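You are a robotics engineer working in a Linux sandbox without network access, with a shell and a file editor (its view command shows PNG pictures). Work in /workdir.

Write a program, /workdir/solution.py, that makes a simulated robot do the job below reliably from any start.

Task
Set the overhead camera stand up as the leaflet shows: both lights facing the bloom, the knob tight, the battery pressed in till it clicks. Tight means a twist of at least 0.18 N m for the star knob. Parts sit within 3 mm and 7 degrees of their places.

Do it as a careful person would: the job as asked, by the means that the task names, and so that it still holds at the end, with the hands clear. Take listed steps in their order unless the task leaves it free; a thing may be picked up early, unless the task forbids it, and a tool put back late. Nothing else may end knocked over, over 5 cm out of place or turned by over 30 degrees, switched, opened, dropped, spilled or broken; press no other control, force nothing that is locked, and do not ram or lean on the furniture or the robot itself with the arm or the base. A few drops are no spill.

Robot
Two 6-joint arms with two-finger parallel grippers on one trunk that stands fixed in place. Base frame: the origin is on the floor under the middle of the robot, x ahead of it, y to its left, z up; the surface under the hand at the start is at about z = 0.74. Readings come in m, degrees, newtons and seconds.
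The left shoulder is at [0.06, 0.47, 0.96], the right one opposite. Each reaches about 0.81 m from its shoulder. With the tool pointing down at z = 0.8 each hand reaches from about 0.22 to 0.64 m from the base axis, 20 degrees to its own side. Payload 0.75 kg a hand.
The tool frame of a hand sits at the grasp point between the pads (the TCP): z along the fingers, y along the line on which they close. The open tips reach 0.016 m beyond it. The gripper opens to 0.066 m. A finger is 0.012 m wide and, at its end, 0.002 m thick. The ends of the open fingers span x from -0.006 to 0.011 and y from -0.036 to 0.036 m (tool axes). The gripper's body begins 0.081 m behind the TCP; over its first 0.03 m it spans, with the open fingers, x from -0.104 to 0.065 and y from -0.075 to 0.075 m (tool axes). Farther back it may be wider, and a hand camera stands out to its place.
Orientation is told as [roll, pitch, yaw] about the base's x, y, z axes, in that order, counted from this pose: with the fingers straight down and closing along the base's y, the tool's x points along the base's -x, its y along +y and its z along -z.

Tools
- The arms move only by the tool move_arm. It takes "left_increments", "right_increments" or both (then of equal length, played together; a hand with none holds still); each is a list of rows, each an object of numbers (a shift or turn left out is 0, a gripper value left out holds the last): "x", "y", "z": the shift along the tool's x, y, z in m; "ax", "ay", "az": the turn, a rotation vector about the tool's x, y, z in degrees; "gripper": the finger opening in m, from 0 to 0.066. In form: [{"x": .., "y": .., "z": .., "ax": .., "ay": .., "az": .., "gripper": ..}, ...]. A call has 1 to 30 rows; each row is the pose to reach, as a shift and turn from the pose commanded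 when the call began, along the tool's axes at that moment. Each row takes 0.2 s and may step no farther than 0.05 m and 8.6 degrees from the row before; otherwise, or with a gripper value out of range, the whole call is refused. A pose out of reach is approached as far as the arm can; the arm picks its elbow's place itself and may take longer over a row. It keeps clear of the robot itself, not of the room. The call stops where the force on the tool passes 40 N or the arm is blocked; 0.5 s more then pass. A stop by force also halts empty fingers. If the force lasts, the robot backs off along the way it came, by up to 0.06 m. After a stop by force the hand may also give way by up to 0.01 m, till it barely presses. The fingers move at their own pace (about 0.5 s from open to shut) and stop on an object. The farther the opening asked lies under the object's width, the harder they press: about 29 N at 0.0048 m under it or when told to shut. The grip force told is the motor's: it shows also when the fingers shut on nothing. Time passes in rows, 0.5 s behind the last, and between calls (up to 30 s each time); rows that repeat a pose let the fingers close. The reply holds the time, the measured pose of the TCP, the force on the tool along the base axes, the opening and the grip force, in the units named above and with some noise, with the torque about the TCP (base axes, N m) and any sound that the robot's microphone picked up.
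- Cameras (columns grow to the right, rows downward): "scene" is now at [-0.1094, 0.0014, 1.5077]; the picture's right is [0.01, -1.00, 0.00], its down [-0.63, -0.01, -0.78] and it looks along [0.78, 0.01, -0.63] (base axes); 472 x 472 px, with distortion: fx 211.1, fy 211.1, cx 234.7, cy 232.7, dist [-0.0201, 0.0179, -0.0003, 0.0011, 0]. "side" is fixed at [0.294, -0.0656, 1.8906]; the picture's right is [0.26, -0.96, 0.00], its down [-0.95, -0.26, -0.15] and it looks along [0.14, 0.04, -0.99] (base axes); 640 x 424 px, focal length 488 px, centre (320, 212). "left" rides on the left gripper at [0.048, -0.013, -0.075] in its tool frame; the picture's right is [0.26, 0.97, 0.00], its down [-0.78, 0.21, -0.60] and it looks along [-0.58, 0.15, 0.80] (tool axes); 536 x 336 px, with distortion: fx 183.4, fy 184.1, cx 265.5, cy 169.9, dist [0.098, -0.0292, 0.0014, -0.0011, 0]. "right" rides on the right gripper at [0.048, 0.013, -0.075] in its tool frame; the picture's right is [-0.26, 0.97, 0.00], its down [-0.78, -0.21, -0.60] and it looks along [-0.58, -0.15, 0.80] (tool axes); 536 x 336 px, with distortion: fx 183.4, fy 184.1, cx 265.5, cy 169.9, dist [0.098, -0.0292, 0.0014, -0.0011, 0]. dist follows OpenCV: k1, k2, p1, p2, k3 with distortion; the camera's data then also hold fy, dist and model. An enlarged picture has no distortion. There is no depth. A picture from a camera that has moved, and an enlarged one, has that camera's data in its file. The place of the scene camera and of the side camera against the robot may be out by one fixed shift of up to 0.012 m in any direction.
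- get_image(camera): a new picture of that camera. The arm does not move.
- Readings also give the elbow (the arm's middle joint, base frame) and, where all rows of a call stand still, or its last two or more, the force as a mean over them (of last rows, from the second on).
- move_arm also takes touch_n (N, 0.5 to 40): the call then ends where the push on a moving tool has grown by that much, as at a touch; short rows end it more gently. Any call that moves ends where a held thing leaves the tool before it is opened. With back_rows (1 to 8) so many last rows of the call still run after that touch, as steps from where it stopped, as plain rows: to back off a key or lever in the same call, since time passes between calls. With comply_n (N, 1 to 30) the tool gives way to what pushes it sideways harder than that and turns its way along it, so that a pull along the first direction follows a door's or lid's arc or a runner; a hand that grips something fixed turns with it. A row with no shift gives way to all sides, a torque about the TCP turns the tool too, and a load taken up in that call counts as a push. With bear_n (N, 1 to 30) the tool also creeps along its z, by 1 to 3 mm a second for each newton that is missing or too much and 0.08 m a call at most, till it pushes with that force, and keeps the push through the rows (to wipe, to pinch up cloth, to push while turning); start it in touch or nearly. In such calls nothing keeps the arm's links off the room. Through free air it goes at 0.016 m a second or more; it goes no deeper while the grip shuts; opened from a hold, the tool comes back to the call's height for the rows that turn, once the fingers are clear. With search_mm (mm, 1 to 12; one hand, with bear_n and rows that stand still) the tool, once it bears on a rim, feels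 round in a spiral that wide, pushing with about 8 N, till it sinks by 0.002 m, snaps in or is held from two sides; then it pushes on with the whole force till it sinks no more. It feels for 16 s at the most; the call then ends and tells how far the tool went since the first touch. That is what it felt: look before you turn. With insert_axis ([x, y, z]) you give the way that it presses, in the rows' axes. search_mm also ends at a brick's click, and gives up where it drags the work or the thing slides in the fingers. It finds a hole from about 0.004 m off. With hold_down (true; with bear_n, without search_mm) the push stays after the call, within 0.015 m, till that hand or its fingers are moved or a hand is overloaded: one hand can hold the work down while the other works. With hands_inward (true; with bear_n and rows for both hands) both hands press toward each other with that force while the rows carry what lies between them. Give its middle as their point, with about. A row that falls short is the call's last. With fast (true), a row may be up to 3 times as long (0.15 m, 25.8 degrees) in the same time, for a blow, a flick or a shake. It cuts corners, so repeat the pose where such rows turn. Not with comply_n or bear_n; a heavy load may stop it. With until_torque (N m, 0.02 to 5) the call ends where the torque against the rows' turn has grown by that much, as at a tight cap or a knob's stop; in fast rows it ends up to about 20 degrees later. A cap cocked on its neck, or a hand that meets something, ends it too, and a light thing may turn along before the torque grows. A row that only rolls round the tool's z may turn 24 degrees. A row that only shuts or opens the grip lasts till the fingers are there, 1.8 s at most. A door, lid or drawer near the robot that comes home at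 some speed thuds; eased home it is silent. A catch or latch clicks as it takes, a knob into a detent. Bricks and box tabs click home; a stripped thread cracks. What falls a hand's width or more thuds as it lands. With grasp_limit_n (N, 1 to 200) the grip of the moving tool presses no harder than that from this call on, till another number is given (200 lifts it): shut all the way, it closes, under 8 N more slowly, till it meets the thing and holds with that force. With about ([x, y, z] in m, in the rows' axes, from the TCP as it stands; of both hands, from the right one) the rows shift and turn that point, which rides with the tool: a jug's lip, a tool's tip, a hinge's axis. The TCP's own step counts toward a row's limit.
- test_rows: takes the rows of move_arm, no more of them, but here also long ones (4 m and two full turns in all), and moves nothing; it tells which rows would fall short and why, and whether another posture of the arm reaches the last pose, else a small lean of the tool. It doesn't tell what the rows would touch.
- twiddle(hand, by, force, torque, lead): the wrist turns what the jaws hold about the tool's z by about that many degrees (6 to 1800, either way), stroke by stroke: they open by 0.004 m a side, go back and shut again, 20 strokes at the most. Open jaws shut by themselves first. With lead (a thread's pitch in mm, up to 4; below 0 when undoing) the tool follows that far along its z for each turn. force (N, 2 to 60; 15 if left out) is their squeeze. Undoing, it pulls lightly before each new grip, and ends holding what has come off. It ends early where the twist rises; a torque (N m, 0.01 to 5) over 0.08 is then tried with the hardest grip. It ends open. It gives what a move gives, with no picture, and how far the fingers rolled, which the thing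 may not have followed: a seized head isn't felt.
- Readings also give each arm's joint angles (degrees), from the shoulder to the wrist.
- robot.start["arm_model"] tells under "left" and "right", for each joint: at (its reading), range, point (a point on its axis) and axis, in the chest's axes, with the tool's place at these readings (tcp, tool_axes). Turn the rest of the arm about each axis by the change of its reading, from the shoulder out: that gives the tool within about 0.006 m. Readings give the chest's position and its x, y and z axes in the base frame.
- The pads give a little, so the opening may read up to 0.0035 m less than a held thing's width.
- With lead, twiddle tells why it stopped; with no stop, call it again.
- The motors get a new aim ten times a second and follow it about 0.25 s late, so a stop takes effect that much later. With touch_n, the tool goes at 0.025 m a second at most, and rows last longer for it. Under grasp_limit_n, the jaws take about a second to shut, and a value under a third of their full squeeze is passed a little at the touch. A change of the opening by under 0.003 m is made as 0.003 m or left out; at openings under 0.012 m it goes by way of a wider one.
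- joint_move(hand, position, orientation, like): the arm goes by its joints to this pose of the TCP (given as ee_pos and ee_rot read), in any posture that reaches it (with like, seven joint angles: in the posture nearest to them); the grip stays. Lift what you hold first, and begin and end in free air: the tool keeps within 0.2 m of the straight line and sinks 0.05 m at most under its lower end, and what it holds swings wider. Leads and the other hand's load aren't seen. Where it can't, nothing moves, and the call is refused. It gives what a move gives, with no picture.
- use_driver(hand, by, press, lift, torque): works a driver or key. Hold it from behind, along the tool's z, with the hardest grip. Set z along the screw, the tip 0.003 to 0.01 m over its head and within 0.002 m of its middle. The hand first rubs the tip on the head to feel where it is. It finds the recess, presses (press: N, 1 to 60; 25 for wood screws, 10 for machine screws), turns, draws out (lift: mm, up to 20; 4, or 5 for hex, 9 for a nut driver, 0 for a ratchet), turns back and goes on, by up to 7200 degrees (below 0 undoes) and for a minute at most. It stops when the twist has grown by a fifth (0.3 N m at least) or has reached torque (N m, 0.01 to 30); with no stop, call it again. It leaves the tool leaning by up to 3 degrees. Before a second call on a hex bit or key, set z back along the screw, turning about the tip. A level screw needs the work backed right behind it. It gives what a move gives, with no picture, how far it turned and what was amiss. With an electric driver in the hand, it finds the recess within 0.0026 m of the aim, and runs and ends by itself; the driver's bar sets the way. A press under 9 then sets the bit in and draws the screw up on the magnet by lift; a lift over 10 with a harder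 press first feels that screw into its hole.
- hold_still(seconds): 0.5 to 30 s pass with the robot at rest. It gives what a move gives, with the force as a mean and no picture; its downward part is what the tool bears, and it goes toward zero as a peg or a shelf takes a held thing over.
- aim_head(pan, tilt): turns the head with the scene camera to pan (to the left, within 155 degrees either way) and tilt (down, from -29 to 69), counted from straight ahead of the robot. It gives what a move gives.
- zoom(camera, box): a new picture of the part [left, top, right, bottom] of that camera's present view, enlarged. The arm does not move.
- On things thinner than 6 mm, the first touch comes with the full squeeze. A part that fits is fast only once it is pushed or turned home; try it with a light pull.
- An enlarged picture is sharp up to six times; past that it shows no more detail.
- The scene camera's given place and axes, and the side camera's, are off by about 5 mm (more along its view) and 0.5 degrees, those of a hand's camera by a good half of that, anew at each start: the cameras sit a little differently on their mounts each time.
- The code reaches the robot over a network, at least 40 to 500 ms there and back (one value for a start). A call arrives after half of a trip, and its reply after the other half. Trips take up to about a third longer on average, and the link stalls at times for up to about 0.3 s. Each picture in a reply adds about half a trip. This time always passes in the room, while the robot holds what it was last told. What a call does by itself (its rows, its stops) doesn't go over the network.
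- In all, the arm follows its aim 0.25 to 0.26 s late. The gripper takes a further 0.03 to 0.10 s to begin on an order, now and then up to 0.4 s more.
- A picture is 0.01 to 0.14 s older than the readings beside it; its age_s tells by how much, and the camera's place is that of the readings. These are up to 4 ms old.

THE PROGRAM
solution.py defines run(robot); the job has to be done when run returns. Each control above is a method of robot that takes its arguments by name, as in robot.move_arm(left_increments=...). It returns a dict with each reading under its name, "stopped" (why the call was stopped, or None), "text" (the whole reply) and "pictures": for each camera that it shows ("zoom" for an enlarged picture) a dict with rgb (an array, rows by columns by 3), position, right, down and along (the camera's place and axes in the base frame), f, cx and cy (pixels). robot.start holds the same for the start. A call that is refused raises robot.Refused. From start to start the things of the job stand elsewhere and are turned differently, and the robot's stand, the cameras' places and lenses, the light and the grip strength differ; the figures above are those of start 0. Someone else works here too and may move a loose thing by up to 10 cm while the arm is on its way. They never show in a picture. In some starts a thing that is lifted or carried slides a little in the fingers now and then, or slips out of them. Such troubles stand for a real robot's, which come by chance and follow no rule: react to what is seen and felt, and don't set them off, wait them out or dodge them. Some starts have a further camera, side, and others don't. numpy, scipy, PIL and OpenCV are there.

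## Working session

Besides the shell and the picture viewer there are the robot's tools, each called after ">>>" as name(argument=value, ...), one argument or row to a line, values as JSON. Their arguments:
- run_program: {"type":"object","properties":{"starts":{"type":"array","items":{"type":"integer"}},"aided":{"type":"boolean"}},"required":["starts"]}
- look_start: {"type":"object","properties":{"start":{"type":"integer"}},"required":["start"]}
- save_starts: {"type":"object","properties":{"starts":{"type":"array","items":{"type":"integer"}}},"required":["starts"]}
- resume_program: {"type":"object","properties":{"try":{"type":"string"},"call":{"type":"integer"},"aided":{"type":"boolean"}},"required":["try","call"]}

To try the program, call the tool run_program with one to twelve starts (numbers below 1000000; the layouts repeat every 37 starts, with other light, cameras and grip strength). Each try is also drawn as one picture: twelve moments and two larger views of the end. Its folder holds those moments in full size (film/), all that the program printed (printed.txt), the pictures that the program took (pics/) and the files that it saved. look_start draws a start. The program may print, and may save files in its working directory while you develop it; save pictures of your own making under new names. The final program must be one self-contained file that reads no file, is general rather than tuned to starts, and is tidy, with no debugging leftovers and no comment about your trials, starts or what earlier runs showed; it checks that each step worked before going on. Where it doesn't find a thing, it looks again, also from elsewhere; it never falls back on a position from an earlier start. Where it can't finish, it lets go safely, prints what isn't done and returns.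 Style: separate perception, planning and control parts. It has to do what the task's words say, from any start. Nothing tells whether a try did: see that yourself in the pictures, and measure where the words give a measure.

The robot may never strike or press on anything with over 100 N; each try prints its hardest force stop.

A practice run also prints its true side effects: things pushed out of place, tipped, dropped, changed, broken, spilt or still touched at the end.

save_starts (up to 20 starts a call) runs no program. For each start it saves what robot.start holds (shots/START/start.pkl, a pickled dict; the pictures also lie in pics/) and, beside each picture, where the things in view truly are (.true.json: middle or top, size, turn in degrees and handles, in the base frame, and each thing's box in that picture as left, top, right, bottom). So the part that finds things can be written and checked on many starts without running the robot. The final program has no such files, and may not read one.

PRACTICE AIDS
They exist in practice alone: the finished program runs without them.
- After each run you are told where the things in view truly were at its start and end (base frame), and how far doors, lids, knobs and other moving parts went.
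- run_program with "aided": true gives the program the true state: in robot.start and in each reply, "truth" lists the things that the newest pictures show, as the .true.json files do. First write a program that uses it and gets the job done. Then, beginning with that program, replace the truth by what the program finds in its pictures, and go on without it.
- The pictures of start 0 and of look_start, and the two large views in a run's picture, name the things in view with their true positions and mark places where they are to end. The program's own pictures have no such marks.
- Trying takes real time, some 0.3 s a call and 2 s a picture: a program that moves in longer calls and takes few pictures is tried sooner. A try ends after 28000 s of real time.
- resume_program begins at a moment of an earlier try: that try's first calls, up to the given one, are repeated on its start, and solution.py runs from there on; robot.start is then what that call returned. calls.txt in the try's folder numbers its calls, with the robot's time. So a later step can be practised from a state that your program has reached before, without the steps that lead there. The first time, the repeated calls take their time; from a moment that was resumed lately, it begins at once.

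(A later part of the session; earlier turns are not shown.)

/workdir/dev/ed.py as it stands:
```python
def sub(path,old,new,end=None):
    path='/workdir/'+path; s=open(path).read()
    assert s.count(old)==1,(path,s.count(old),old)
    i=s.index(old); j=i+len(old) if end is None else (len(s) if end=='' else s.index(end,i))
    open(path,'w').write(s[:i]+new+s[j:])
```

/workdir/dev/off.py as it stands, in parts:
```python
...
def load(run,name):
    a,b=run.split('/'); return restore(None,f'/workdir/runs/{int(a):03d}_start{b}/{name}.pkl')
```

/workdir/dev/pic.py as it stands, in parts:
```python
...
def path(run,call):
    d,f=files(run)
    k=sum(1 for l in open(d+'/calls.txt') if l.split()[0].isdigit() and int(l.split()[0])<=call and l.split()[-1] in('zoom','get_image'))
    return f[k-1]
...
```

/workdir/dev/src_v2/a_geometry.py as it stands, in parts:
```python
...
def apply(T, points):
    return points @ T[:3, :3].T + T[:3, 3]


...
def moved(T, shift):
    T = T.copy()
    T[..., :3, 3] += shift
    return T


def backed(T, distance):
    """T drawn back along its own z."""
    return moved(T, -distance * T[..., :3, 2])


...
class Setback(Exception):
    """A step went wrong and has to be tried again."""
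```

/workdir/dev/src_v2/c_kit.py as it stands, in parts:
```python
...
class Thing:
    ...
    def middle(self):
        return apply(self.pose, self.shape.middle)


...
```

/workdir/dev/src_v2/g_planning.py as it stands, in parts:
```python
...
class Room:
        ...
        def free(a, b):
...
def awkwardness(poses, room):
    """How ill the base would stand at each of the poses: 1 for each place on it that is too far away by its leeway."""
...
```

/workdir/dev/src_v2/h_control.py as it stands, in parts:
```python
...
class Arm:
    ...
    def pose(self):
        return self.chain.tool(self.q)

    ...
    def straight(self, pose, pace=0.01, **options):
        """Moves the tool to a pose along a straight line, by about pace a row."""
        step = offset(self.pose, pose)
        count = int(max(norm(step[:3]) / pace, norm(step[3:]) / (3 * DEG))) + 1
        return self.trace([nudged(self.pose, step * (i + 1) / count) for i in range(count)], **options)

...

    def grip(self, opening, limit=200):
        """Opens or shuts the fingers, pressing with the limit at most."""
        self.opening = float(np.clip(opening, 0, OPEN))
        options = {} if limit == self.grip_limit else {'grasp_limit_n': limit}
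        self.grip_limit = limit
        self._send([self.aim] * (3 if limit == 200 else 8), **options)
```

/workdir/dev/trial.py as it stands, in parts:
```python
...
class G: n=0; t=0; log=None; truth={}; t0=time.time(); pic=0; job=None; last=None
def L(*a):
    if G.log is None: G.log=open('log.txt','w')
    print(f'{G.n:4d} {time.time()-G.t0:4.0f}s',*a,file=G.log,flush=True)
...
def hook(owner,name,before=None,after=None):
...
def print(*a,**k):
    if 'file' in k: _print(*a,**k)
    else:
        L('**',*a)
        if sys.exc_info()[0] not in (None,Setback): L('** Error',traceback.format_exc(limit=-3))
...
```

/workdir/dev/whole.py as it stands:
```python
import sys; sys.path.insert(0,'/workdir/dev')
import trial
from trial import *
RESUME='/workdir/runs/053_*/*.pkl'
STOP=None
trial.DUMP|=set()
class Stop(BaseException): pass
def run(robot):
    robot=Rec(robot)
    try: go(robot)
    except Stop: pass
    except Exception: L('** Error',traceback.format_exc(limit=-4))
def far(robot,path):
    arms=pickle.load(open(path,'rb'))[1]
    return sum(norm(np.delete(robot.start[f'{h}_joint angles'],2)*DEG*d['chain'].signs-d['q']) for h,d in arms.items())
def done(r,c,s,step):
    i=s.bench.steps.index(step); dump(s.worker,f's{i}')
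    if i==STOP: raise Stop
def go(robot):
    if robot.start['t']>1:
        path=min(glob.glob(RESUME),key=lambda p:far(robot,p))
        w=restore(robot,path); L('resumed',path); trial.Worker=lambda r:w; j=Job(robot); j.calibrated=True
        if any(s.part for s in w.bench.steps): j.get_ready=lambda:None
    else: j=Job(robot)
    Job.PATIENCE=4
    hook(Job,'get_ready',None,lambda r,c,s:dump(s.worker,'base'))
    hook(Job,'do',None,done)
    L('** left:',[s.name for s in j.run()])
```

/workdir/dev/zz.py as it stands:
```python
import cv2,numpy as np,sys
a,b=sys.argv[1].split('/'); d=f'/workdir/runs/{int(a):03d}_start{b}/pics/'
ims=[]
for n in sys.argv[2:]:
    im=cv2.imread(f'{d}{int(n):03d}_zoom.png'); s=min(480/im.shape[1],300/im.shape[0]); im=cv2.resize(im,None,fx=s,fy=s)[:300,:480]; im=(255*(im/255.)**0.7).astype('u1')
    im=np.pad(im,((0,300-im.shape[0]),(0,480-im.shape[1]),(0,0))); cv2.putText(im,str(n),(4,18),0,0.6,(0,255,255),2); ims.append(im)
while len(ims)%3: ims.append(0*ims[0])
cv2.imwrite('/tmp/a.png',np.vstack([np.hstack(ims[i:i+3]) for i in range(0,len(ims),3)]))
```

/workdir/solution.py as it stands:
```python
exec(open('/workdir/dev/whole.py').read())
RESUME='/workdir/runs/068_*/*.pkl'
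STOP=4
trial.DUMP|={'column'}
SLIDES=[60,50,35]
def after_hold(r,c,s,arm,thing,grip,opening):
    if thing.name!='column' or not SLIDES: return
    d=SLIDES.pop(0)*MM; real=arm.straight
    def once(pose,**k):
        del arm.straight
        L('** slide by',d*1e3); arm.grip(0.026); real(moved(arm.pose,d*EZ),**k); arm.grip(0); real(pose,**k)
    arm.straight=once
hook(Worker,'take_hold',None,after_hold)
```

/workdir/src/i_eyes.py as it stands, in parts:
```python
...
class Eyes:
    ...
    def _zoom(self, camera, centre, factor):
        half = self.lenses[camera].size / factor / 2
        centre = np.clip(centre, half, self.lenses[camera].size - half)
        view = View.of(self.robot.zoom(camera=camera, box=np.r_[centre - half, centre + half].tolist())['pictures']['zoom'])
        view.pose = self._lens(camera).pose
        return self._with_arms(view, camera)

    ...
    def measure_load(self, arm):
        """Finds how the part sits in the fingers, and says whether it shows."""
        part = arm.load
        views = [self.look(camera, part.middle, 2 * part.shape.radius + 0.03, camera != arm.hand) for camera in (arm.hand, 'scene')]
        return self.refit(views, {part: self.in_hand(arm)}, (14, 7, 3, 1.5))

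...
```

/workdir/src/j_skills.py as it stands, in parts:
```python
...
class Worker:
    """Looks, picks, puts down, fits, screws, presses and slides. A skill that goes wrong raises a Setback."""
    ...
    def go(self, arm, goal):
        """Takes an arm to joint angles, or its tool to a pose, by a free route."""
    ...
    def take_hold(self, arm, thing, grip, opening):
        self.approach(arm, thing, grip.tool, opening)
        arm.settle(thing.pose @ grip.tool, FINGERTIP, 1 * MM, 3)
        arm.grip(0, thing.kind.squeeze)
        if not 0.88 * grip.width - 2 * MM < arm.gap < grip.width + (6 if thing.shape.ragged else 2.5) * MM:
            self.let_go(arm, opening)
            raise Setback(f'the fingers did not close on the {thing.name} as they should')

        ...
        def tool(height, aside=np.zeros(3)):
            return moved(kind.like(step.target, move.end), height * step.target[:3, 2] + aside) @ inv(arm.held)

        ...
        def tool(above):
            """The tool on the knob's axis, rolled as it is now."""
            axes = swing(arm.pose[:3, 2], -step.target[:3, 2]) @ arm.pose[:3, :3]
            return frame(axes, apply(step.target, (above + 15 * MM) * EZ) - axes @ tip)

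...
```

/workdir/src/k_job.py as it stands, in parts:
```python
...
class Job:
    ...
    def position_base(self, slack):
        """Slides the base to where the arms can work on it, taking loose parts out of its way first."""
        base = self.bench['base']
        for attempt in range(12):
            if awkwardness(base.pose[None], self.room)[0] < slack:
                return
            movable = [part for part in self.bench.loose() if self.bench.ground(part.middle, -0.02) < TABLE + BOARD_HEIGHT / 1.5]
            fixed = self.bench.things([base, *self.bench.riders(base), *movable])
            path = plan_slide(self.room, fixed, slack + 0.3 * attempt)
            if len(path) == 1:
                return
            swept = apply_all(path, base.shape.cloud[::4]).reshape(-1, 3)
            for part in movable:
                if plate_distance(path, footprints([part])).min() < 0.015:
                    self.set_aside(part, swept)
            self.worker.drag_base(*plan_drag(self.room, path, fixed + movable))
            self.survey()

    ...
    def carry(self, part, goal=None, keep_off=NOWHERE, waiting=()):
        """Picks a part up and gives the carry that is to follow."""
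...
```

```bash
cd /workdir; cut -c1-190 runs/071_start344/log.txt | grep -v "refit watch\|survey\| plan \|find " | head -50
```

```text
 366  274s resumed /workdir/runs/068_start344/s3.pkl
 366  274s == step column
 382  290s   hold column gap 19.4/20 [ 0.1 -0.4 -0.5 -0.3 -0.1  0.1]
 382  290s ** slide by 60.0
 388  295s    refit measure_load 0.37 REGAIN | column s0.81 n347 d[  0.2   0.2 -57.3  -0.2  -0.3  -0.2] [err [2.9 5.  1. ] tilt 1/1]
 392  298s ** Setback: the column did not come along.
 412  311s == step column
 425  323s   hold column gap 19.4/20 [ 0.3 -0.1  0.  -0.1  0.   0.2]
 425  323s ** slide by 50.0
 431  328s    refit measure_load 0.37 REGAIN | column s0.81 n265 d[ -0.1   0.3 -50.8   1.9   0.6   0.5] [err [3.4 5.1 0.8] tilt 1/1]
 435  331s ** Setback: the column did not come along.
 455  344s == step column
 469  358s   hold column gap 19.4/20 [-0.1  0.6 -0.8  0.1 -0.  -0. ]
 469  358s ** slide by 35.0
 475  366s    refit measure_load 0.25 REGAIN | column s0.76 n193 d[  0.2  -1.6 -31.4  -0.6   0.4  -0.2] [err [ 3.3  5.1 -0.4] tilt 0/0]
 478  368s    refit measure_load 0.31 | column s0.78 n213 d[-0.1 -0.3  0.4  0.   0.1 -0.3] [err [3.9 5.2 0.1] tilt 0/0]
 487  380s    refit measure_joint 0.40 | column s0.85 n616 d[ 0.   0.  -0.   0.4  0.1  0.2] | base s0.90 n818 d[-0.5  0.2 -0.9 -0.1  0.1 -0.1] [err [6.  3.8 1.3] tilt 1/1]
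 487  380s   joint column [ 0.8  0.3 59.8] [ 0.8 -0.2  0. ] entry 35 gap 19.4 [err [6.  3.8 1.3] tilt 1/1]
 491  383s    refit measure_joint 0.45 | column s0.89 n356 d[ 0.   0.1 -0.5 -0.   0.1  0.1] | base s0.88 n355 d[-0.   0.1 -0.2 -0.   0.  -0.1] [err [6.2 3.8 0.2] tilt 0/0]
 491  383s   joint column [-0.4 -0.  39.9] [ 0.1 -0.   0.2] entry 35 gap 19.4 [err [6.2 3.8 0.2] tilt 0/0]
 498  388s    thread 7 miss 0.3 z -2.4
 502  394s    refit measure_joint 0.43 | column s0.85 n301 d[-0.2 -0.2 -0.8 -4.8 -0.   0.7] | base s0.90 n314 d[ 0.1 -0.1 -0.2 -0.   0.   0.1] [err [ 5.3  3.5 -0.1] tilt 4/3]
 502  394s   joint column [-1.1 -0.9 21.9] [-3.5  0.  -0.2] entry 35 gap 19.4 [err [ 5.3  3.5 -0.1] tilt 4/3]
 509  400s    refit measure_joint 0.41 | column s0.85 n333 d[-0.9 -0.5  0.5 -0.  -0.2  0.9] | base s0.85 n416 d[-0.1 -0.3 -0.2 -0.   0.   0. ] [err [5.8 3.6 0.9] tilt 0/0]
 509  400s   joint column [-0.3  0.1  0.9] [ 0.1 -0.2  0.7] entry 35 gap 0.0 [err [5.8 3.6 0.9] tilt 0/0]
 509  400s == saved s4
```

```bash
cd /workdir; cat > dev/slide2.py <<'E'
exec(open('/workdir/dev/whole.py').read())
RESUME='/workdir/runs/068_*/*.pkl'
trial.DUMP|={'column'}
def pick(self,part,move):
    arm,part.pose=move.arm,move.start
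    self.take_hold(arm,part,move.grip,move.opening); home=arm.pose; held=inv(move.grip.tool)
    L('** grip at',apply(move.grip.tool,FINGERTIP)*1e3)
    for d in (8,14,20,26,32,40,50,60):
        arm.carry(None); arm.grip(0.026); arm.straight(moved(home,d*MM*EZ),pace=5*MM); arm.grip(0); got=(arm.pose[2,3]-home[2,3])*1e3
        part.pose=arm.pose@held; arm.carry(part); arm.straight(moved(arm.pose,12*MM*EZ),pace=5*MM); z=part.middle[2]
        ok=self.eyes.measure_load(arm); L('** slid',f'{got:.0f} found {(z-part.middle[2])*1e3:.0f}',ok,f'gap {arm.gap*1e3:.0f}')
        arm.straight(moved(arm.pose,-11*MM*EZ),pace=3*MM,learn=False)
    arm.grip(0.03); raise Stop
Worker.pick=pick
E
cp dev/slide2.py solution.py
```

```text
(no output)
```

>>> resume_program(
  try="068_start340",
  call=453,
  aided=true,
)

```text
start 340: the program ran to its end; ended at 975 s after 73 calls; force stops 0; side effects: none; picture: runs/072_start340/film.png
truly, at the start (base frame, m): camera stand base middle [0.452, 0.024, 0.762], turned -83.0 degrees; turntable plinth middle [0.363, 0.284, 0.768], turned -85.0 degrees; sample bloom middle [0.356, 0.368, 0.769], turned -85.0 degrees; mini panel light middle [0.379, -0.451, 0.748], turned -5.0 degrees; mini panel light middle [0.503, -0.456, 0.748], turned -35.0 degrees; square column middle [0.54, 0.333, 0.845], turned -85.0 degrees; boom arm middle [0.425, 0.479, 0.772], turned -67.0 degrees; counterweight middle [0.618, 0.305, 0.759], turned -56.0 degrees; cube camera middle [0.437, -0.224, 0.767], turned -79.0 degrees; microphone middle [0.319, -0.373, 0.75], turned 2.0 degrees; star knob middle [0.59, 0.393, 0.771], turned -75.0 degrees; camera battery middle [0.496, -0.36, 0.765], turned 109.0 degrees; camera gear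 board middle [0.511, -0.266, 0.753], turned -79.0 degrees; blue linen napkin middle [0.627, -0.56, 0.76], its own corners [[0.614, -0.562, 0.741], [0.555, -0.616, 0.741], [0.644, -0.592, 0.787], [0.743, -0.537, 0.741]], 16% lying open; camera stand leaflet middle [0.81, -0.237, 0.873], turned -98.0 degrees; stand parts board middle [0.457, 0.367, 0.764], turned -85.0 degrees
truly, at the end (base frame, m): camera stand base middle [0.391, 0.03, 0.762], turned -32.0 degrees; turntable plinth middle [0.37, -0.004, 0.76], turned -111.0 degrees; sample bloom middle [0.37, -0.004, 0.781], turned -55.0 degrees; mini panel light middle [0.289, 0.046, 0.799], turned -31.0 degrees; mini panel light middle [0.451, -0.055, 0.799], turned 148.0 degrees; square column middle [0.539, 0.334, 0.845], turned -85.0 degrees; boom arm middle [0.425, 0.479, 0.772], turned -67.0 degrees; counterweight middle [0.618, 0.305, 0.759], turned -56.0 degrees; cube camera middle [0.437, -0.224, 0.767], turned -79.0 degrees; microphone middle [0.319, -0.373, 0.75], turned 2.0 degrees; star knob middle [0.59, 0.393, 0.771], turned -75.0 degrees; camera battery middle [0.496, -0.36, 0.765], turned 109.0 degrees; stand parts board middle [0.457, 0.367, 0.764], turned -85.0 degrees; yellow t-shirt middle [0.669, 0.616, 0.773], its own corners (two of the hem, then the upper outer ends) [[0.728, 0.643, 0.741], [0.678, 0.596, 0.741], [0.564, 0.629, 0.742], [0.644, 0.658, 0.741]], the middle of its top edge [0.65, 0.64, 0.813], 17% lying open
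```

>>> resume_program(
  try="068_start352",
  call=432,
  aided=true,
)

```text
start 352: the program ran to its end; ended at 879 s after 73 calls; force stops 0; side effects: none; picture: runs/073_start352/film.png
truly, at the start (base frame, m): camera stand base middle [0.471, 0.102, 0.762], turned 18.0 degrees; turntable plinth middle [0.355, 0.315, 0.768], turned -90.0 degrees; sample bloom middle [0.355, 0.4, 0.769], turned -90.0 degrees; mini panel light middle [0.548, -0.147, 0.791], turned -89.0 degrees; mini panel light middle [0.48, -0.4, 0.748], turned -48.0 degrees; square column middle [0.535, 0.35, 0.845], turned -90.0 degrees; boom arm middle [0.452, 0.47, 0.772], turned -90.0 degrees; counterweight middle [0.478, 0.535, 0.75], turned -81.0 degrees; cube camera middle [0.306, -0.164, 0.763], turned 84.0 degrees; microphone middle [0.365, -0.42, 0.75], turned -165.0 degrees; star knob middle [0.413, 0.537, 0.753], turned 57.0 degrees; camera battery middle [0.388, -0.231, 0.765], turned 45.0 degrees; camera gear board middle [0.479, -0.208, 0.753], turned -89.0 degrees; stand parts board middle [0.455, 0.39, 0.764], turned -90.0 degrees
truly, at the end (base frame, m): camera stand base middle [0.369, -0.013, 0.762], turned -3.0 degrees; turntable plinth middle [0.366, -0.053, 0.76], turned -38.0 degrees; sample bloom middle [0.366, -0.053, 0.781], turned -20.0 degrees; mini panel light middle [0.462, -0.058, 0.799], turned 178.0 degrees; mini panel light middle [0.272, -0.049, 0.799], turned -3.0 degrees; square column middle [0.534, 0.35, 0.845], turned -88.0 degrees; boom arm middle [0.451, 0.47, 0.772], turned -90.0 degrees; counterweight middle [0.478, 0.535, 0.75], turned -81.0 degrees; cube camera middle [0.306, -0.164, 0.763], turned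 84.0 degrees; microphone middle [0.365, -0.42, 0.75], turned -165.0 degrees; star knob middle [0.413, 0.537, 0.753], turned 57.0 degrees; camera battery middle [0.391, -0.248, 0.765], turned 43.0 degrees; stand parts board middle [0.454, 0.389, 0.764], turned -90.0 degrees; yellow t-shirt middle [0.668, 0.668, 0.775], its own corners (two of the hem, then the upper outer ends) [[0.728, 0.693, 0.741], [0.678, 0.646, 0.741], [0.564, 0.68, 0.742], [0.644, 0.708, 0.741]], the middle of its top edge [0.653, 0.689, 0.817], 17% lying open
```

>>> resume_program(
  try="068_start353",
  call=550,
  aided=true,
)

```text
start 353: the program ran to its end; ended at 1211 s after 73 calls; force stops 0; side effects: none; picture: runs/074_start353/film.png
truly, at the start (base frame, m): camera stand base middle [0.54, -0.001, 0.762], turned 34.0 degrees; turntable plinth middle [0.402, 0.28, 0.768], turned -95.0 degrees; sample bloom middle [0.409, 0.365, 0.769], turned -95.0 degrees; mini panel light middle [0.479, -0.409, 0.766], turned 88.0 degrees; mini panel light middle [0.395, -0.232, 0.772], turned 136.0 degrees; square column middle [0.584, 0.301, 0.845], turned -95.0 degrees; boom arm middle [0.477, 0.478, 0.77], turned -120.0 degrees; counterweight middle [0.674, 0.315, 0.757], turned -89.0 degrees; cube camera middle [0.565, -0.427, 0.765], turned -22.0 degrees; microphone middle [0.356, -0.335, 0.75], turned -176.0 degrees; star knob middle [0.498, 0.244, 0.771], turned -40.0 degrees; camera battery middle [0.45, -0.304, 0.765], turned -111.0 degrees; camera gear board middle [0.521, -0.296, 0.753], turned -91.0 degrees; stand parts board middle [0.508, 0.347, 0.764], turned -95.0 degrees
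truly, at the end (base frame, m): camera stand base middle [0.393, 0.004, 0.763], turned -6.0 degrees; turntable plinth middle [0.389, -0.036, 0.76], turned -97.0 degrees; sample bloom middle [0.389, -0.037, 0.781], turned -66.0 degrees; mini panel light middle [0.294, -0.027, 0.798], turned -6.0 degrees; mini panel light middle [0.483, -0.047, 0.799], turned 173.0 degrees; square column middle [0.584, 0.301, 0.845], turned -93.0 degrees; boom arm middle [0.477, 0.478, 0.77], turned -120.0 degrees; counterweight middle [0.674, 0.315, 0.757], turned -89.0 degrees; cube camera middle [0.565, -0.427, 0.765], turned -22.0 degrees; microphone middle [0.356, -0.335, 0.75], turned -176.0 degrees; star knob middle [0.498, 0.244, 0.771], turned -40.0 degrees; camera battery middle [0.45, -0.304, 0.765], turned -111.0 degrees; stand parts board middle [0.508, 0.347, 0.764], turned -95.0 degrees; yellow t-shirt middle [0.718, 0.618, 0.775], its own corners (two of the hem, then the upper outer ends) [[0.778, 0.643, 0.741], [0.728, 0.596, 0.741], [0.614, 0.63, 0.742], [0.694, 0.658, 0.741]], the middle of its top edge [0.703, 0.639, 0.817], 17% lying open
```

```bash
cd /workdir; for r in runs/07[2-4]_*; do echo $r; grep "\*\*\|measure_load" $r/log.txt | cut -c1-150; done
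```

```text
runs/072_start340
 469  377s ** grip at [ 0.   3.7 55.2]
 475  380s    refit measure_load 0.32 | column s0.78 n337 d[-0.1  1.1 -2.8 -1.5 -0.5  1. ] [err [-8.1  0.1  3.5] tilt 0/0]
 475  380s ** slid 7 found 3 True gap 19
 482  386s    refit measure_load 0.31 REGAIN | column s0.78 n341 d[ -0.    1.1 -15.   -1.4   0.    0.9] [err [-7.8 -0.2  0.4] tilt 1/1]
 482  386s ** slid 16 found 15 True gap 19
 489  391s    refit measure_load 0.29 REGAIN | column s0.76 n359 d[  0.1   0.2 -20.2  -1.3  -0.3   0.5] [err [-7.9 -0.9  0.6] tilt 0/0]
 489  391s ** slid 21 found 20 True gap 19
 496  396s    refit measure_load 0.30 REGAIN | column s0.77 n378 d[  0.2   1.1 -25.8  -1.3   0.4   0.8] [err [-7.7  0.3  1.4] tilt 1/1]
 496  396s ** slid 29 found 26 True gap 19
 503  401s    refit measure_load 0.30 REGAIN | column s0.77 n374 d[ -0.1   1.8 -32.5  -1.4  -0.2   0.7] [err [-7.8  0.5  1.2] tilt 0/0]
 503  401s ** slid 34 found 33 True gap 19
 510  407s    refit measure_load 0.31 REGAIN | column s0.78 n371 d[ -0.2   2.5 -41.6  -1.6   0.5   0.4] [err [-7.9 -0.2  0.1] tilt 1/1]
 510  407s ** slid 42 found 42 True gap 19
 517  413s    refit measure_load 0.29 REGAIN | column s0.76 n367 d[ -0.3   3.2 -51.8  -1.5   0.1   0.7] [err [-8.5 -0.1  0.3] tilt 1/0]
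 517  413s ** slid 52 found 52 True gap 19
 524  419s    refit measure_load 0.28 REGAIN | column s0.74 n358 d[ -0.3   2.5 -61.4  -1.6   0.3   0.2] [err [-7.9 -0.2  1.2] tilt 1/1]
 524  419s ** slid 64 found 61 True gap 19
runs/073_start352
 448  313s ** grip at [ 0.   3.7 55.2]
 454  317s    refit measure_load 0.35 | column s0.79 n327 d[-0.9 -2.7 -1.2 -1.4 -0.6 -0.2] [err [-1.   0.5  2.7] tilt 0/0]
 454  317s ** slid 6 found 1 True gap 19
 461  323s    refit measure_load 0.35 REGAIN | column s0.80 n354 d[ -0.6  -2.2 -14.6  -1.   -0.2  -0.7] [err [0.  0.7 1.7] tilt 1/0]
 461  323s ** slid 18 found 15 True gap 19
 468  328s    refit measure_load 0.33 REGAIN | column s0.78 n366 d[ -0.4  -3.3 -18.9  -1.2   0.5  -1. ] [err [-0.3  0.3  1.8] tilt 0/1]
 468  328s ** slid 22 found 19 True gap 19
 475  334s    refit measure_load 0.31 REGAIN | column s0.77 n376 d[ -0.4  -1.6 -25.7  -1.    0.1  -0.1] [err [0.2 0.4 1.1] tilt 1/0]
 475  334s ** slid 29 found 26 True gap 19
 482  340s    refit measure_load 0.31 REGAIN | column s0.77 n373 d[ -0.8  -2.2 -28.9  -1.1  -1.4   1.7] [err [-0.3  1.9  1.9] tilt 1/1]
 482  340s ** slid 32 found 29 True gap 19
 489  346s    refit measure_load 0.32 REGAIN | column s0.78 n368 d[ -0.7   0.4 -42.4  -1.1  -0.9  -0.3] [err [-0.3  0.5  0.9] tilt 1/1]
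 489  346s ** slid 44 found 42 True gap 19
 496  353s    refit measure_load 0.34 REGAIN | column s0.78 n368 d[ -0.6  -2.9 -49.4  -1.   -0.8   0.5] [err [-0.2  1.5 -1. ] tilt 1/1]
 496  353s ** slid 51 found 49 True gap 19
 503  359s    refit measure_load 0.32 REGAIN | column s0.76 n367 d[ -0.6  -0.1 -60.8  -1.2   0.2  -0.4] [err [-0.3  0.6  0.1] tilt 0/0]
 503  359s ** slid 63 found 61 True gap 19
runs/074_start353
 566  429s ** grip at [ 0.   3.7 55.2]
 572  436s    refit measure_load 0.35 | column s0.81 n338 d[-0.4 -1.4 -3.9 -1.6 -0.  -0. ] [err [-3.2 -5.8  4.7] tilt 0/0]
 572  436s ** slid 9 found 4 True gap 19
 579  441s    refit measure_load 0.32 REGAIN | column s0.80 n343 d[ -0.2   0.8 -13.8  -1.3  -0.    0.1] [err [-2.2 -5.4  2.3] tilt 0/0]
 579  441s ** slid 16 found 14 True gap 19
 586  447s    refit measure_load 0.31 REGAIN | column s0.78 n367 d[  0.   -1.2 -22.3  -1.4   1.2  -0.9] [err [-2.3 -6.   1.7] tilt 1/1]
 586  447s ** slid 25 found 22 True gap 19
 593  453s    refit measure_load 0.32 REGAIN | column s0.80 n366 d[ -0.3   2.5 -26.1  -1.6  -1.7  -1. ] [err [-2.9 -5.8  1.7] tilt 2/2]
 593  453s ** slid 28 found 26 True gap 19
 600  458s    refit measure_load 0.32 REGAIN | column s0.79 n372 d[ -0.4   0.2 -30.7  -1.5  -0.6  -0.2] [err [-2.1 -5.7  1.3] tilt 0/0]
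 600  458s ** slid 32 found 31 True gap 19
 607  464s    refit measure_load 0.33 REGAIN | column s0.80 n369 d[ -0.4   0.2 -43.2  -1.4  -0.3  -0.2] [err [-2.4 -5.1  0.4] tilt 0/0]
 607  464s ** slid 44 found 43 True gap 19
 614  469s    refit measure_load 0.30 REGAIN | column s0.77 n364 d[  0.    0.9 -53.   -1.3   0.    0.1] [err [-2.2 -4.8  0.8] tilt 0/0]
 614  469s ** slid 54 found 53 True gap 19
 621  475s    refit measure_load 0.30 REGAIN | column s0.76 n359 d[ -0.3   1.2 -60.7  -1.3  -0.7   0. ] [err [-3.2 -4.7  0.7] tilt 0/0]
 621  475s ** slid 61 found 61 True gap 19
```

```bash
cd /workdir; awk '$1>=527 && $1<=600' runs/070_start369/calls.txt | awk '{printf "%s:%s:%s ", $1,$2,substr($4,1,4)} END{print ""}' | sed 's/[0-9]*:[0-9.]*:zoom/z/g'; python3 - <<'E'
import glob,json,os
d='runs/070_start369/pics/'
for f in sorted(glob.glob(d+'*.json')):
    n=int(os.path.basename(f).split('_')[0]); j=json.load(open(f))
    if 557<=n<=660 and j['position'][2]<1.4: print(n, [round(x,2) for x in j['position']], end=' | ')
E
ls runs/070_start369/film; python3 dev/zz.py 70/369 547 548 549 550 551 552 564 565 566
```

```text
z 528:944.7:move 529:945.8:move z 531:947.9:move z 533:950.1:move 534:951.1:move 535:952.6:move 536:954.9:move 537:959.9:move 538:961.2:move 539:962.2:move 540:963.7:move 541:966.2:move 542:971.5:move 543:973.4:move 544:974.6:aim_ 545:974.7:get_ z z z z z z z z z z z z 558:985.3:move z 560:989.9:move z 562:993.3:move z 564:999.1:move 565:1000.2:aim_ 566:1000.4:get_ z z z z z z z z z z z z 579:1012.2:move z 581:1017.6:move 582:1022.3:move z 584:1027.7:move z 586:1034.8:move 587:1038.3:move z 589:1044.8:move 590:1045.9:aim_ 591:1046.1:get_ z z z z z z z z z 
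576 [0.31, -0.01, 0.9] | 578 [0.32, -0.01, 0.87] | 605 [0.33, -0.16, 0.95] | 607 [0.27, 0.04, 0.98] | 609 [0.42, -0.04, 0.97] | 626 [0.33, 0.04, 1.02] | 629 [0.28, -0.13, 0.94] | 631 [0.49, -0.08, 0.93] | 634 [0.24, 0.07, 0.95] | 651 [0.33, 0.04, 1.02] | 654 [0.41, -0.16, 0.94] | 656 [0.31, 0.05, 0.94] | 658 [0.46, 0.0, 0.99] | 00_0s.png
01_51s.png
02_107s.png
03_175s.png
04_252s.png
05_328s.png
06_482s.png
07_670s.png
08_841s.png
09_930s.png
10_1085s.png
11_1191s.png
```

View /tmp/a.png

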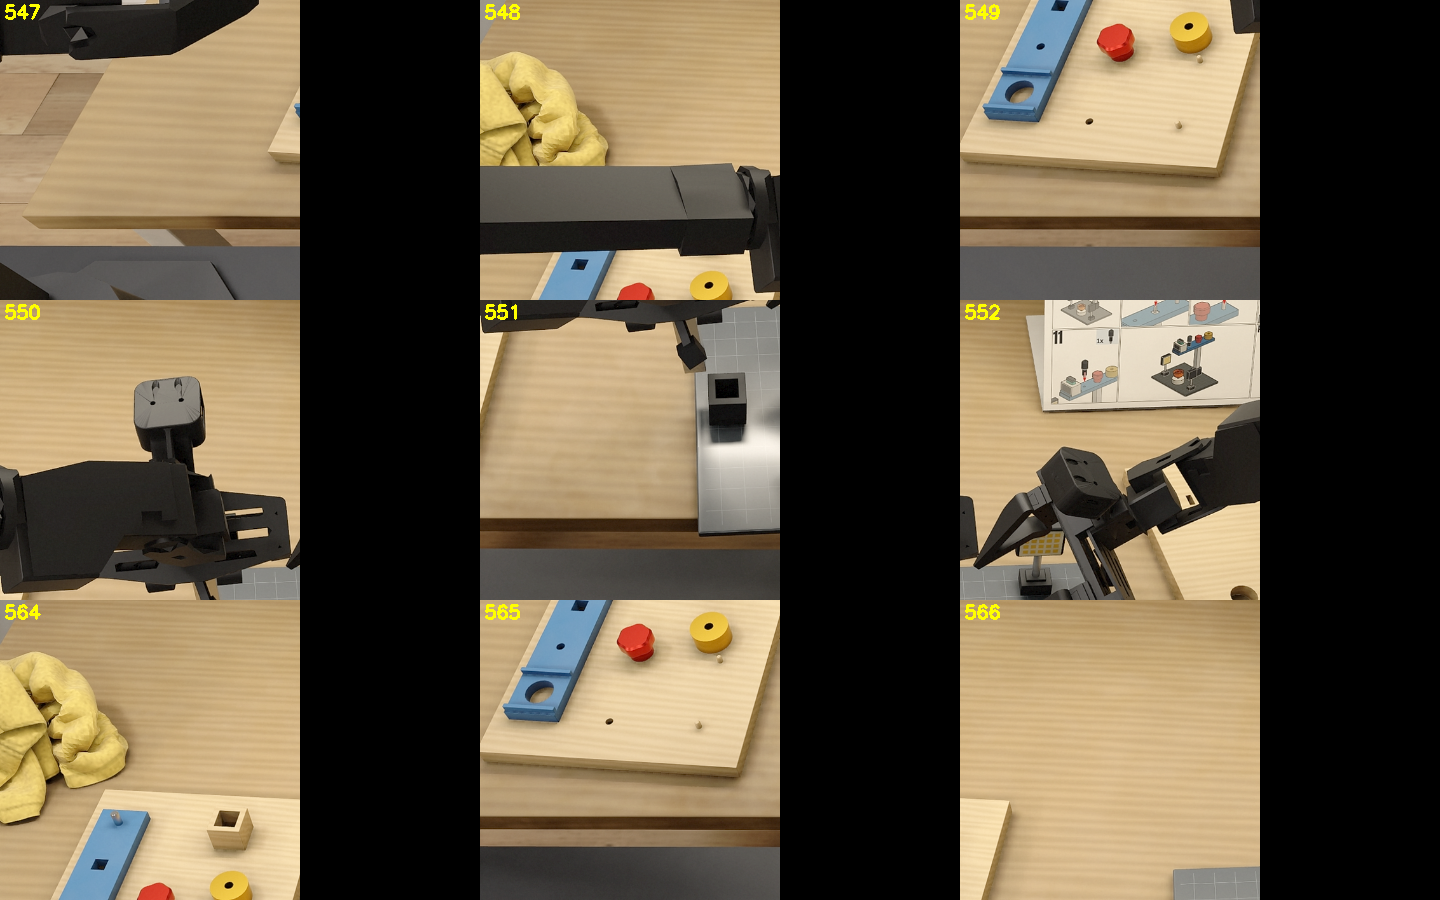

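```bash
cd /workdir; grep -n "\.opening = \|\.grip(" src/j_skills.py src/k_job.py src/g_planning.py; grep -n "def plan_drag" -A32 src/g_planning.py | cut -d- -f2-; python3 - <<'E'
import json,numpy as np
for n in (576,578,509,470):
    j=json.load(open(f'/workdir/runs/070_start369/pics/{n}_zoom.json')); print(n,j['position'],j['along'],j['right'])
E
python3 dev/zz.py 70/369 576 578 605
```

```text
src/j_skills.py:44:                arm.grip(OPEN)
src/j_skills.py:51:                arm.grip(arm.gap + 10 * MM)
src/j_skills.py:87:            arm.opening = OPEN
src/j_skills.py:126:        arm.opening = opening
src/j_skills.py:136:        arm.grip(0, thing.kind.squeeze)
src/j_skills.py:144:        arm.grip(opening)
src/j_skills.py:336:        arm.opening = opening
src/j_skills.py:342:            arm.grip(0, 12)
src/j_skills.py:350:            arm.grip(opening)
src/j_skills.py:357:        arm.grip(0)
399:def plan_drag(room, path, fixed):
    """An arm, its grip on one of the base's sockets, and a pose on the path to which that grip can take the base straight."""
    base, points = room.bench['base'], footprints(fixed)
    riding = [base, *room.bench.riders(base)]
    around, aboard = room.fixtures() + room.bench.bodies(riding), [(thing.shape, thing.pose) for thing in riding]
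    grips = grips_of(base.kind)
    for count in range(len(path), 1, -1):
        step = offset(base.pose, path[count - 1])
        poses = np.array([nudged(base.pose, step * part) for part in np.linspace(0, 1, 7)])
        tight = plate_distance(poses, points).min() < min(plate_distance(path[:count], points).min() - 4 * MM, 0.02)
        if count > 2 and (norm(step[:3]) > 0.15 or abs(step[5]) > 52 * DEG or tight):
            continue
        choices = []
        for arm, grip in itertools.product(room.arms.values(), grips):
            tools, lead = drag_path(base.pose, poses[-1], grip, 7)
            angles = arm.chain.solve_all(np.array([backed(tools[0], APPROACH), *tools, backed(tools[-1], APPROACH)]))
            if np.abs(np.diff(angles, axis=0)).max() < 40 * DEG:
                slip = np.abs(np.cross(EZ, tools[4, :3, 1]) @ (tools[-1, :3, 3] - tools[0, :3, 3])) * (5 + 40 * lead)
                choices.append((arm.chain.strain(angles).max() + grip.cost + 2 * (1 + tools[0, 2, 2]) + slip, arm, grip, angles))
        for _, arm, grip, angles in sorted(choices, key=lambda choice: choice[0]):
            hands = [arm.chain.bodies(q, grip.width + 16 * MM) for q in angles]
            if clearance(hands[0] + hands[1], aboard) > 2 * MM and all(clearance(hand, around) > 6 * MM for hand in hands):
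                return arm, grip, path[count - 1]
    raise Setback('neither hand can take hold of the base')
576 [0.3124, -0.0138, 0.9033] [0.5458, 0.1863, -0.8169] [-0.3177, 0.9482, 0.0039]
578 [0.3178, -0.0101, 0.8698] [0.5423, 0.1883, -0.8189] [-0.319, 0.9478, 0.0067]
509 [0.2831, 0.0358, 0.9081] [0.924, 0.2409, -0.297] [-0.2798, 0.9553, -0.0957]
470 [0.5241, 0.4072, 0.8971] [0.062, -0.9615, -0.2677] [0.979, 0.1108, -0.171]
```

View /tmp/a.png

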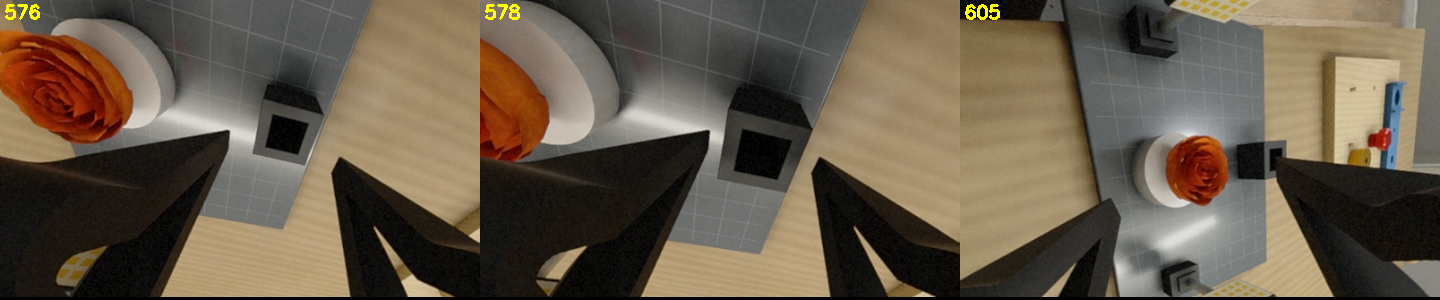

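```bash
cd /workdir; python3 - <<'E'
import sys; sys.path.insert(0,'dev')
from ed import sub
sub('src/h_control.py','''    def grip(self, opening, limit=200):
''','''    def get_set(self, opening):
        """Sets the opening that the empty fingers are to take on during the next move."""
        if self.load:
            raise Setback(f'the {self.hand} hand is not free')
        self.opening = opening

    def grip(self, opening, limit=200):
''')
sub('src/j_skills.py','            arm.opening = OPEN\n','            arm.get_set(OPEN)\n')
sub('src/j_skills.py','''        arm.opening = opening
        self.go(arm, backed(''','''        arm.get_set(opening)
        self.go(arm, backed(''')
sub('src/j_skills.py','''        arm.opening = opening
        self.go(arm, tool(height''','''        arm.get_set(opening)
        self.go(arm, tool(height''')
sub('src/k_job.py','''        """Slides the base to where the arms can work on it, taking loose parts out of its way first."""
''','''        """Slides the base to where the arms can work on it, taking loose parts out of its way first. It needs both hands free."""
''')
sub('src/k_job.py','''            if awkwardness(base.pose[None], self.room)[0] < slack:
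''','''            if awkwardness(base.pose[None], self.room)[0] < slack or any(arm.load for arm in self.arms.values()):
''')
E
dev/build.sh; python3 dev/unused.py; grep -n "class Transfer" -A125 src/g_planning.py | cut -d- -f2-
```

```text
2908 solution.py
longest 138 0
['"""What is known of a sort of part. Its z runs up from its foot as it sits in the finished stand."""', 'scatter, so two joints do the aiming, with a run-up from above, and then the shoulder alone does the', '"""Places the column by the loose boom, which shows far better: it runs from its socket through the ']
157:class Transfer:
    """Plans the carries that bring a part to a goal or, without one, to any free spot. Its stations are poses of the part;
    a link joins a station to an arm and a grip. Links are checked for room only when a plan would use them."""

    CARRY = 3.0

    def __init__(self, room, part, goal=None, keep_off=NOWHERE, ignore=(), shun=()):
        self.room, self.part, self.kind, self.goal, self.keep_off = room, part, part.kind, goal, keep_off
        self.arms, self.twins, self.grips = list(room.arms.values()), part.kind.twins(24), list(grips_of(part.kind))
        self.obstacles = room.fixtures() + room.bench.bodies([part, *ignore])
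        self.holder = next((arm for arm in self.arms if arm.load is part), None)
        if self.holder:
            self.grips.append(Grip(inv(self.holder.held), self.holder.gap))
        self.tools = self.twins[:, None] @ np.array([grip.tool for grip in self.grips])
        self.stations, self.links, self.families, self.openings = [], np.zeros((0, 4), int), np.zeros(0, int), {}
        self.costs, self.surcharges = np.zeros((2, 0))
        if self.holder:
            self._link(0, [[0, self.arms.index(self.holder), 0, len(self.grips) - 1]], [0])
            self.stations.append(part.pose)
            self.openings[0] = 0
        else:
            height = room.bench.heights(part.shape, part.pose[None])[0]
            self._add([moved(self.kind.levelled(part.pose), -height * (abs(height) < 4 * MM) * EZ)])
        for hand, tool in shun:
            alike = np.einsum('nij,ij->n', self._tool(self.links)[:, :3, 1:3], tool[:3, 1:3]) > 1.95
            self.costs += alike * (self.links[:, 1] == HANDS.index(hand))
        if goal is not None:
            self._add([goal])

    def plan(self, rests=()):
        """The first carry of the best plan, or None. The part may be put down in its steady ways, or in the given ones."""
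        move = self._search(2 * self.CARRY + 1) if self.goal is not None else None
        if move is None:
            for poses in self._resting_poses(rests or self.kind.rests):
                self._add(poses)
            move = self._search(30)
        return move

    def _tool(self, links):
        station, _, twin, grip = links.T
        return np.asarray(self.stations)[station] @ self.tools[twin, grip]

    def _add(self, poses):
        """Adds stations that differ only by a level shift and turn, with all their links that are within reach."""
        final = self.goal is not None and len(self.stations) == 1
        usable = np.array([(tools[:, 2, :3] @ ABOUT_HAND.T).min(1) + tools[:, 2, 3] > TABLE for tools in poses[0] @ self.tools])
        if final and self.kind.screwed:
            usable &= (self.tools[..., 2, 2] < -0.997) & (np.array([grip.width for grip in self.grips]) > 27 * MM)
        twins, grips = np.nonzero(usable)
        station, twin, grip = np.repeat(np.arange(len(poses)), len(twins)), np.tile(twins, len(poses)), np.tile(grips, len(poses))
        tools = np.asarray(poses)[station] @ self.tools[twin, grip]
        costs = 0.5 * np.array([entry.cost for entry in self.grips])[grip] + 1.2 * (1 + tools[:, 2, 2])
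        if self.stations and not final:
            costs += 20 * (apply(poses[0], self.kind.shape.middle)[2] - TABLE)
        for i, arm in enumerate(self.arms):
            angles = arm.chain.solve_all(tools)
            strain = arm.chain.strain(angles)
            if final and self.kind.screwed:
                strain[~((angles[:, 5] < -95 * DEG) & (angles[:, 2] > 35 * DEG))] = np.inf
            links = np.c_[station + len(self.stations), np.full(len(tools), i), twin, grip]
            self._link(len(self.stations), links[strain < 9], (costs + strain)[strain < 9])
        self.stations += list(poses)

    def _link(self, group, links, costs):
        """Adds links. Those of one arm and grip to a group of stations are a family, and are likely to be cramped alike."""
        families = np.dot(links, (0, 1, 2, 2 * len(self.twins))) + group * 2 * len(self.twins) * len(self.grips)
        self.links, self.families = np.vstack([self.links, links]), np.r_[self.families, families]
        self.costs, self.surcharges = np.r_[self.costs, costs], np.r_[self.surcharges, np.zeros(len(links))]

    def _resting_poses(self, rests):
        """For each way of lying and each height of the ground, poses of the part at some free spots."""
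        bench, shape = self.room.bench, self.kind.shape
        taken = cKDTree(np.vstack([bench.clutter([self.part]), self.keep_off[:, :2]]))
        grid = np.array(list(itertools.product(np.arange(0.24, 0.66, 0.015), np.arange(-0.6, 0.6, 0.015), [TABLE])))
        merit = np.minimum(np.minimum(taken.query(grid[:, :2])[0], bench.inside(grid) - 0.02), shape.radius + 0.035)
        merit -= 0.04 * np.abs(np.min([norm((grid - arm.chain.shoulder)[:, :2], axis=1) for arm in self.arms], axis=0) - 0.42)
        merit -= 0.02 * norm(grid - self.part.middle, axis=1)
        spots = []
        while len(spots) < 16 and merit.max() > 0:
            spots.append(grid[merit.argmax()])
            merit[norm(grid - spots[-1], axis=1) < 0.09] = 0
        spots = np.reshape(spots, (-1, 3))
        for rest, ground in itertools.product(rests, np.unique(bench.ground(spots))):
            lying = swing(rest, EZ)
            turns = np.arange(1 if abs(rest[2]) > 0.99 and not self.kind.folds else 12) * np.pi / 6
            rise = EZ * (ground - TABLE - ((shape.corners - shape.middle) @ lying[2]).min())
            poses = np.array([frame(rz(turn) @ lying, spot + rise) @ frame(p=-shape.middle)
                              for spot in spots[bench.ground(spots) == ground] for turn in turns])
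            poses = poses[taken.query(apply_all(poses, shape.outline)[..., :2])[0].min(1) > 10 * MM]
            if len(poses):
                yield poses

    def _search(self, limit):
        count = len(self.grips)
        station, holds = self.links[:, 0], self.links[:, 1] * count + self.links[:, 3]
        for _ in range(1500):
            costs, remaining = self.costs + self.surcharges, np.full(len(self.stations), np.inf)
            remaining[slice(1, None) if self.goal is None else 1] = 0
            for _ in range(1 if self.goal is None or len(self.stations) == 2 else 4):
                puts, holding = costs + np.where(station > 0, remaining[station], np.inf), np.full(2 * count, np.inf)
                np.minimum.at(holding, holds, puts)
                picks = costs + holding[holds] + self.CARRY
                np.minimum.at(remaining, station, picks)
            if not remaining[0] < limit:
                return None
            chain, here = [], 0
            while remaining[here] > 0:
                pick = np.where(station == here, picks, np.inf).argmin()
                chain += [pick, np.where(holds == holds[pick], puts, np.inf).argmin()]
                here = station[chain[-1]]
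            if all(self._check(link) for link in chain):
                (_, arm, twin, grip), (end, _, end_twin, _) = self.links[chain[:2]]
                return Move(self.arms[arm], self.grips[grip], self.stations[0] @ self.twins[twin], self.openings[chain[0]],
                            self.stations[end] @ self.twins[end_twin], self.openings[chain[1]], len(chain) == 2, remaining[0])
        return None

    def _check(self, link):
        """Charges a link and its family for how cramped the hand is as it comes and goes; says if that was expected."""
        if link in self.openings:
            return True
        station, arm, _, grip = self.links[link]
        chain, tool, width = self.arms[arm].chain, self._tool(self.links[link]), self.grips[grip].width
        part, lift = self.stations[station], self.kind.entry + LIFT
        poses = [tool, backed(tool, 0.02), backed(tool, APPROACH), moved(tool, lift / 2 * EZ), moved(tool, lift * EZ)]
        angles = chain.solve_all(np.array(poses), 3 * DEG)
        cost, self.openings[link] = np.inf, 0
```

```bash
cd /workdir; cat > dev/slide3.py <<'E'
exec(open('/workdir/dev/whole.py').read())
RESUME='/workdir/runs/068_*/*.pkl'
STOP=4
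trial.DUMP|={'column'}
real_pick=Worker.pick
def pick(self,part,move):
    Worker.pick=real_pick
    arm,part.pose=move.arm,move.start
    self.take_hold(arm,part,move.grip,move.opening); home=arm.pose; held=inv(move.grip.tool)
    d={344:45,340:28,352:60,353:36}[{366:344,453:340,432:352,550:353}[G.n0]]
    arm.grip(0.026); arm.straight(moved(home,d*MM*EZ),pace=5*MM); arm.grip(0); L('** slid',(arm.pose[2,3]-home[2,3])*1e3)
    part.pose=arm.pose@held; arm.carry(part); arm.straight(moved(arm.pose,60*MM*EZ),pace=5*MM)
Worker.pick=pick
hook(Job,'do',lambda s,step:setattr(G,'n0',getattr(G,'n0',G.n)),None)
E
cp dev/slide3.py solution.py
```

```text
(no output)
```

>>> resume_program(
  try="068_start353",
  call=550,
  aided=true,
)

```text
start 353: the program ran to its end; ended at 1380 s after 145 calls; force stops 0; side effects: none; picture: runs/075_start353/film.png
truly, at the start (base frame, m): camera stand base middle [0.54, -0.001, 0.762], turned 34.0 degrees; turntable plinth middle [0.402, 0.28, 0.768], turned -95.0 degrees; sample bloom middle [0.409, 0.365, 0.769], turned -95.0 degrees; mini panel light middle [0.479, -0.409, 0.766], turned 88.0 degrees; mini panel light middle [0.395, -0.232, 0.772], turned 136.0 degrees; square column middle [0.584, 0.301, 0.845], turned -95.0 degrees; boom arm middle [0.477, 0.478, 0.77], turned -120.0 degrees; counterweight middle [0.674, 0.315, 0.757], turned -89.0 degrees; cube camera middle [0.565, -0.427, 0.765], turned -22.0 degrees; microphone middle [0.356, -0.335, 0.75], turned -176.0 degrees; star knob middle [0.498, 0.244, 0.771], turned -40.0 degrees; camera battery middle [0.45, -0.304, 0.765], turned -111.0 degrees; camera gear board middle [0.521, -0.296, 0.753], turned -91.0 degrees; stand parts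 board middle [0.508, 0.347, 0.764], turned -95.0 degrees
truly, at the end (base frame, m): camera stand base middle [0.408, 0.057, 0.762], turned -24.0 degrees; turntable plinth middle [0.391, 0.02, 0.76], turned -116.0 degrees; sample bloom middle [0.391, 0.02, 0.781], turned -85.0 degrees; mini panel light middle [0.305, 0.059, 0.799], turned -24.0 degrees; mini panel light middle [0.478, -0.019, 0.799], turned 156.0 degrees; square column middle [0.435, 0.116, 0.837], turned -24.0 degrees; boom arm middle [0.477, 0.478, 0.77], turned -120.0 degrees; counterweight middle [0.674, 0.315, 0.757], turned -89.0 degrees; cube camera middle [0.565, -0.427, 0.765], turned -22.0 degrees; microphone middle [0.356, -0.335, 0.75], turned -176.0 degrees; star knob middle [0.498, 0.244, 0.771], turned -40.0 degrees; camera battery middle [0.45, -0.304, 0.765], turned -111.0 degrees
```

>>> resume_program(
  try="068_start352",
  call=432,
  aided=true,
)

```text
start 352: the program ran to its end; ended at 991 s after 127 calls; force stops 0; side effects: none; picture: runs/076_start352/film.png
truly, at the start (base frame, m): camera stand base middle [0.471, 0.102, 0.762], turned 18.0 degrees; turntable plinth middle [0.355, 0.315, 0.768], turned -90.0 degrees; sample bloom middle [0.355, 0.4, 0.769], turned -90.0 degrees; mini panel light middle [0.548, -0.147, 0.791], turned -89.0 degrees; mini panel light middle [0.48, -0.4, 0.748], turned -48.0 degrees; square column middle [0.535, 0.35, 0.845], turned -90.0 degrees; boom arm middle [0.452, 0.47, 0.772], turned -90.0 degrees; counterweight middle [0.478, 0.535, 0.75], turned -81.0 degrees; cube camera middle [0.306, -0.164, 0.763], turned 84.0 degrees; microphone middle [0.365, -0.42, 0.75], turned -165.0 degrees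; star knob middle [0.413, 0.537, 0.753], turned 57.0 degrees; camera battery middle [0.388, -0.231, 0.765], turned 45.0 degrees; camera gear board middle [0.479, -0.208, 0.753], turned -89.0 degrees; stand parts board middle [0.455, 0.39, 0.764], turned -90.0 degrees
truly, at the end (base frame, m): camera stand base middle [0.369, -0.013, 0.762], turned -3.0 degrees; turntable plinth middle [0.366, -0.053, 0.76], turned -38.0 degrees; sample bloom middle [0.366, -0.053, 0.781], turned -20.0 degrees; mini panel light middle [0.462, -0.058, 0.799], turned 178.0 degrees; mini panel light middle [0.272, -0.049, 0.799], turned -3.0 degrees; square column middle [0.372, 0.051, 0.837], turned -3.0 degrees; boom arm middle [0.452, 0.469, 0.772], turned -90.0 degrees; counterweight middle [0.478, 0.535, 0.75], turned -81.0 degrees; cube camera middle [0.306, -0.164, 0.763], turned 84.0 degrees; microphone middle [0.365, -0.42, 0.75], turned -165.0 degrees; star knob middle [0.413, 0.537, 0.753], turned 57.0 degrees; camera battery middle [0.391, -0.248, 0.765], turned 43.0 degrees; camera gear board middle [0.482, -0.229, 0.753], turned -91.0 degrees; camera stand leaflet middle [0.742, -0.213, 0.873], turned -92.0 degrees; stand parts board middle [0.454, 0.389, 0.764], turned -90.0 degrees
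```

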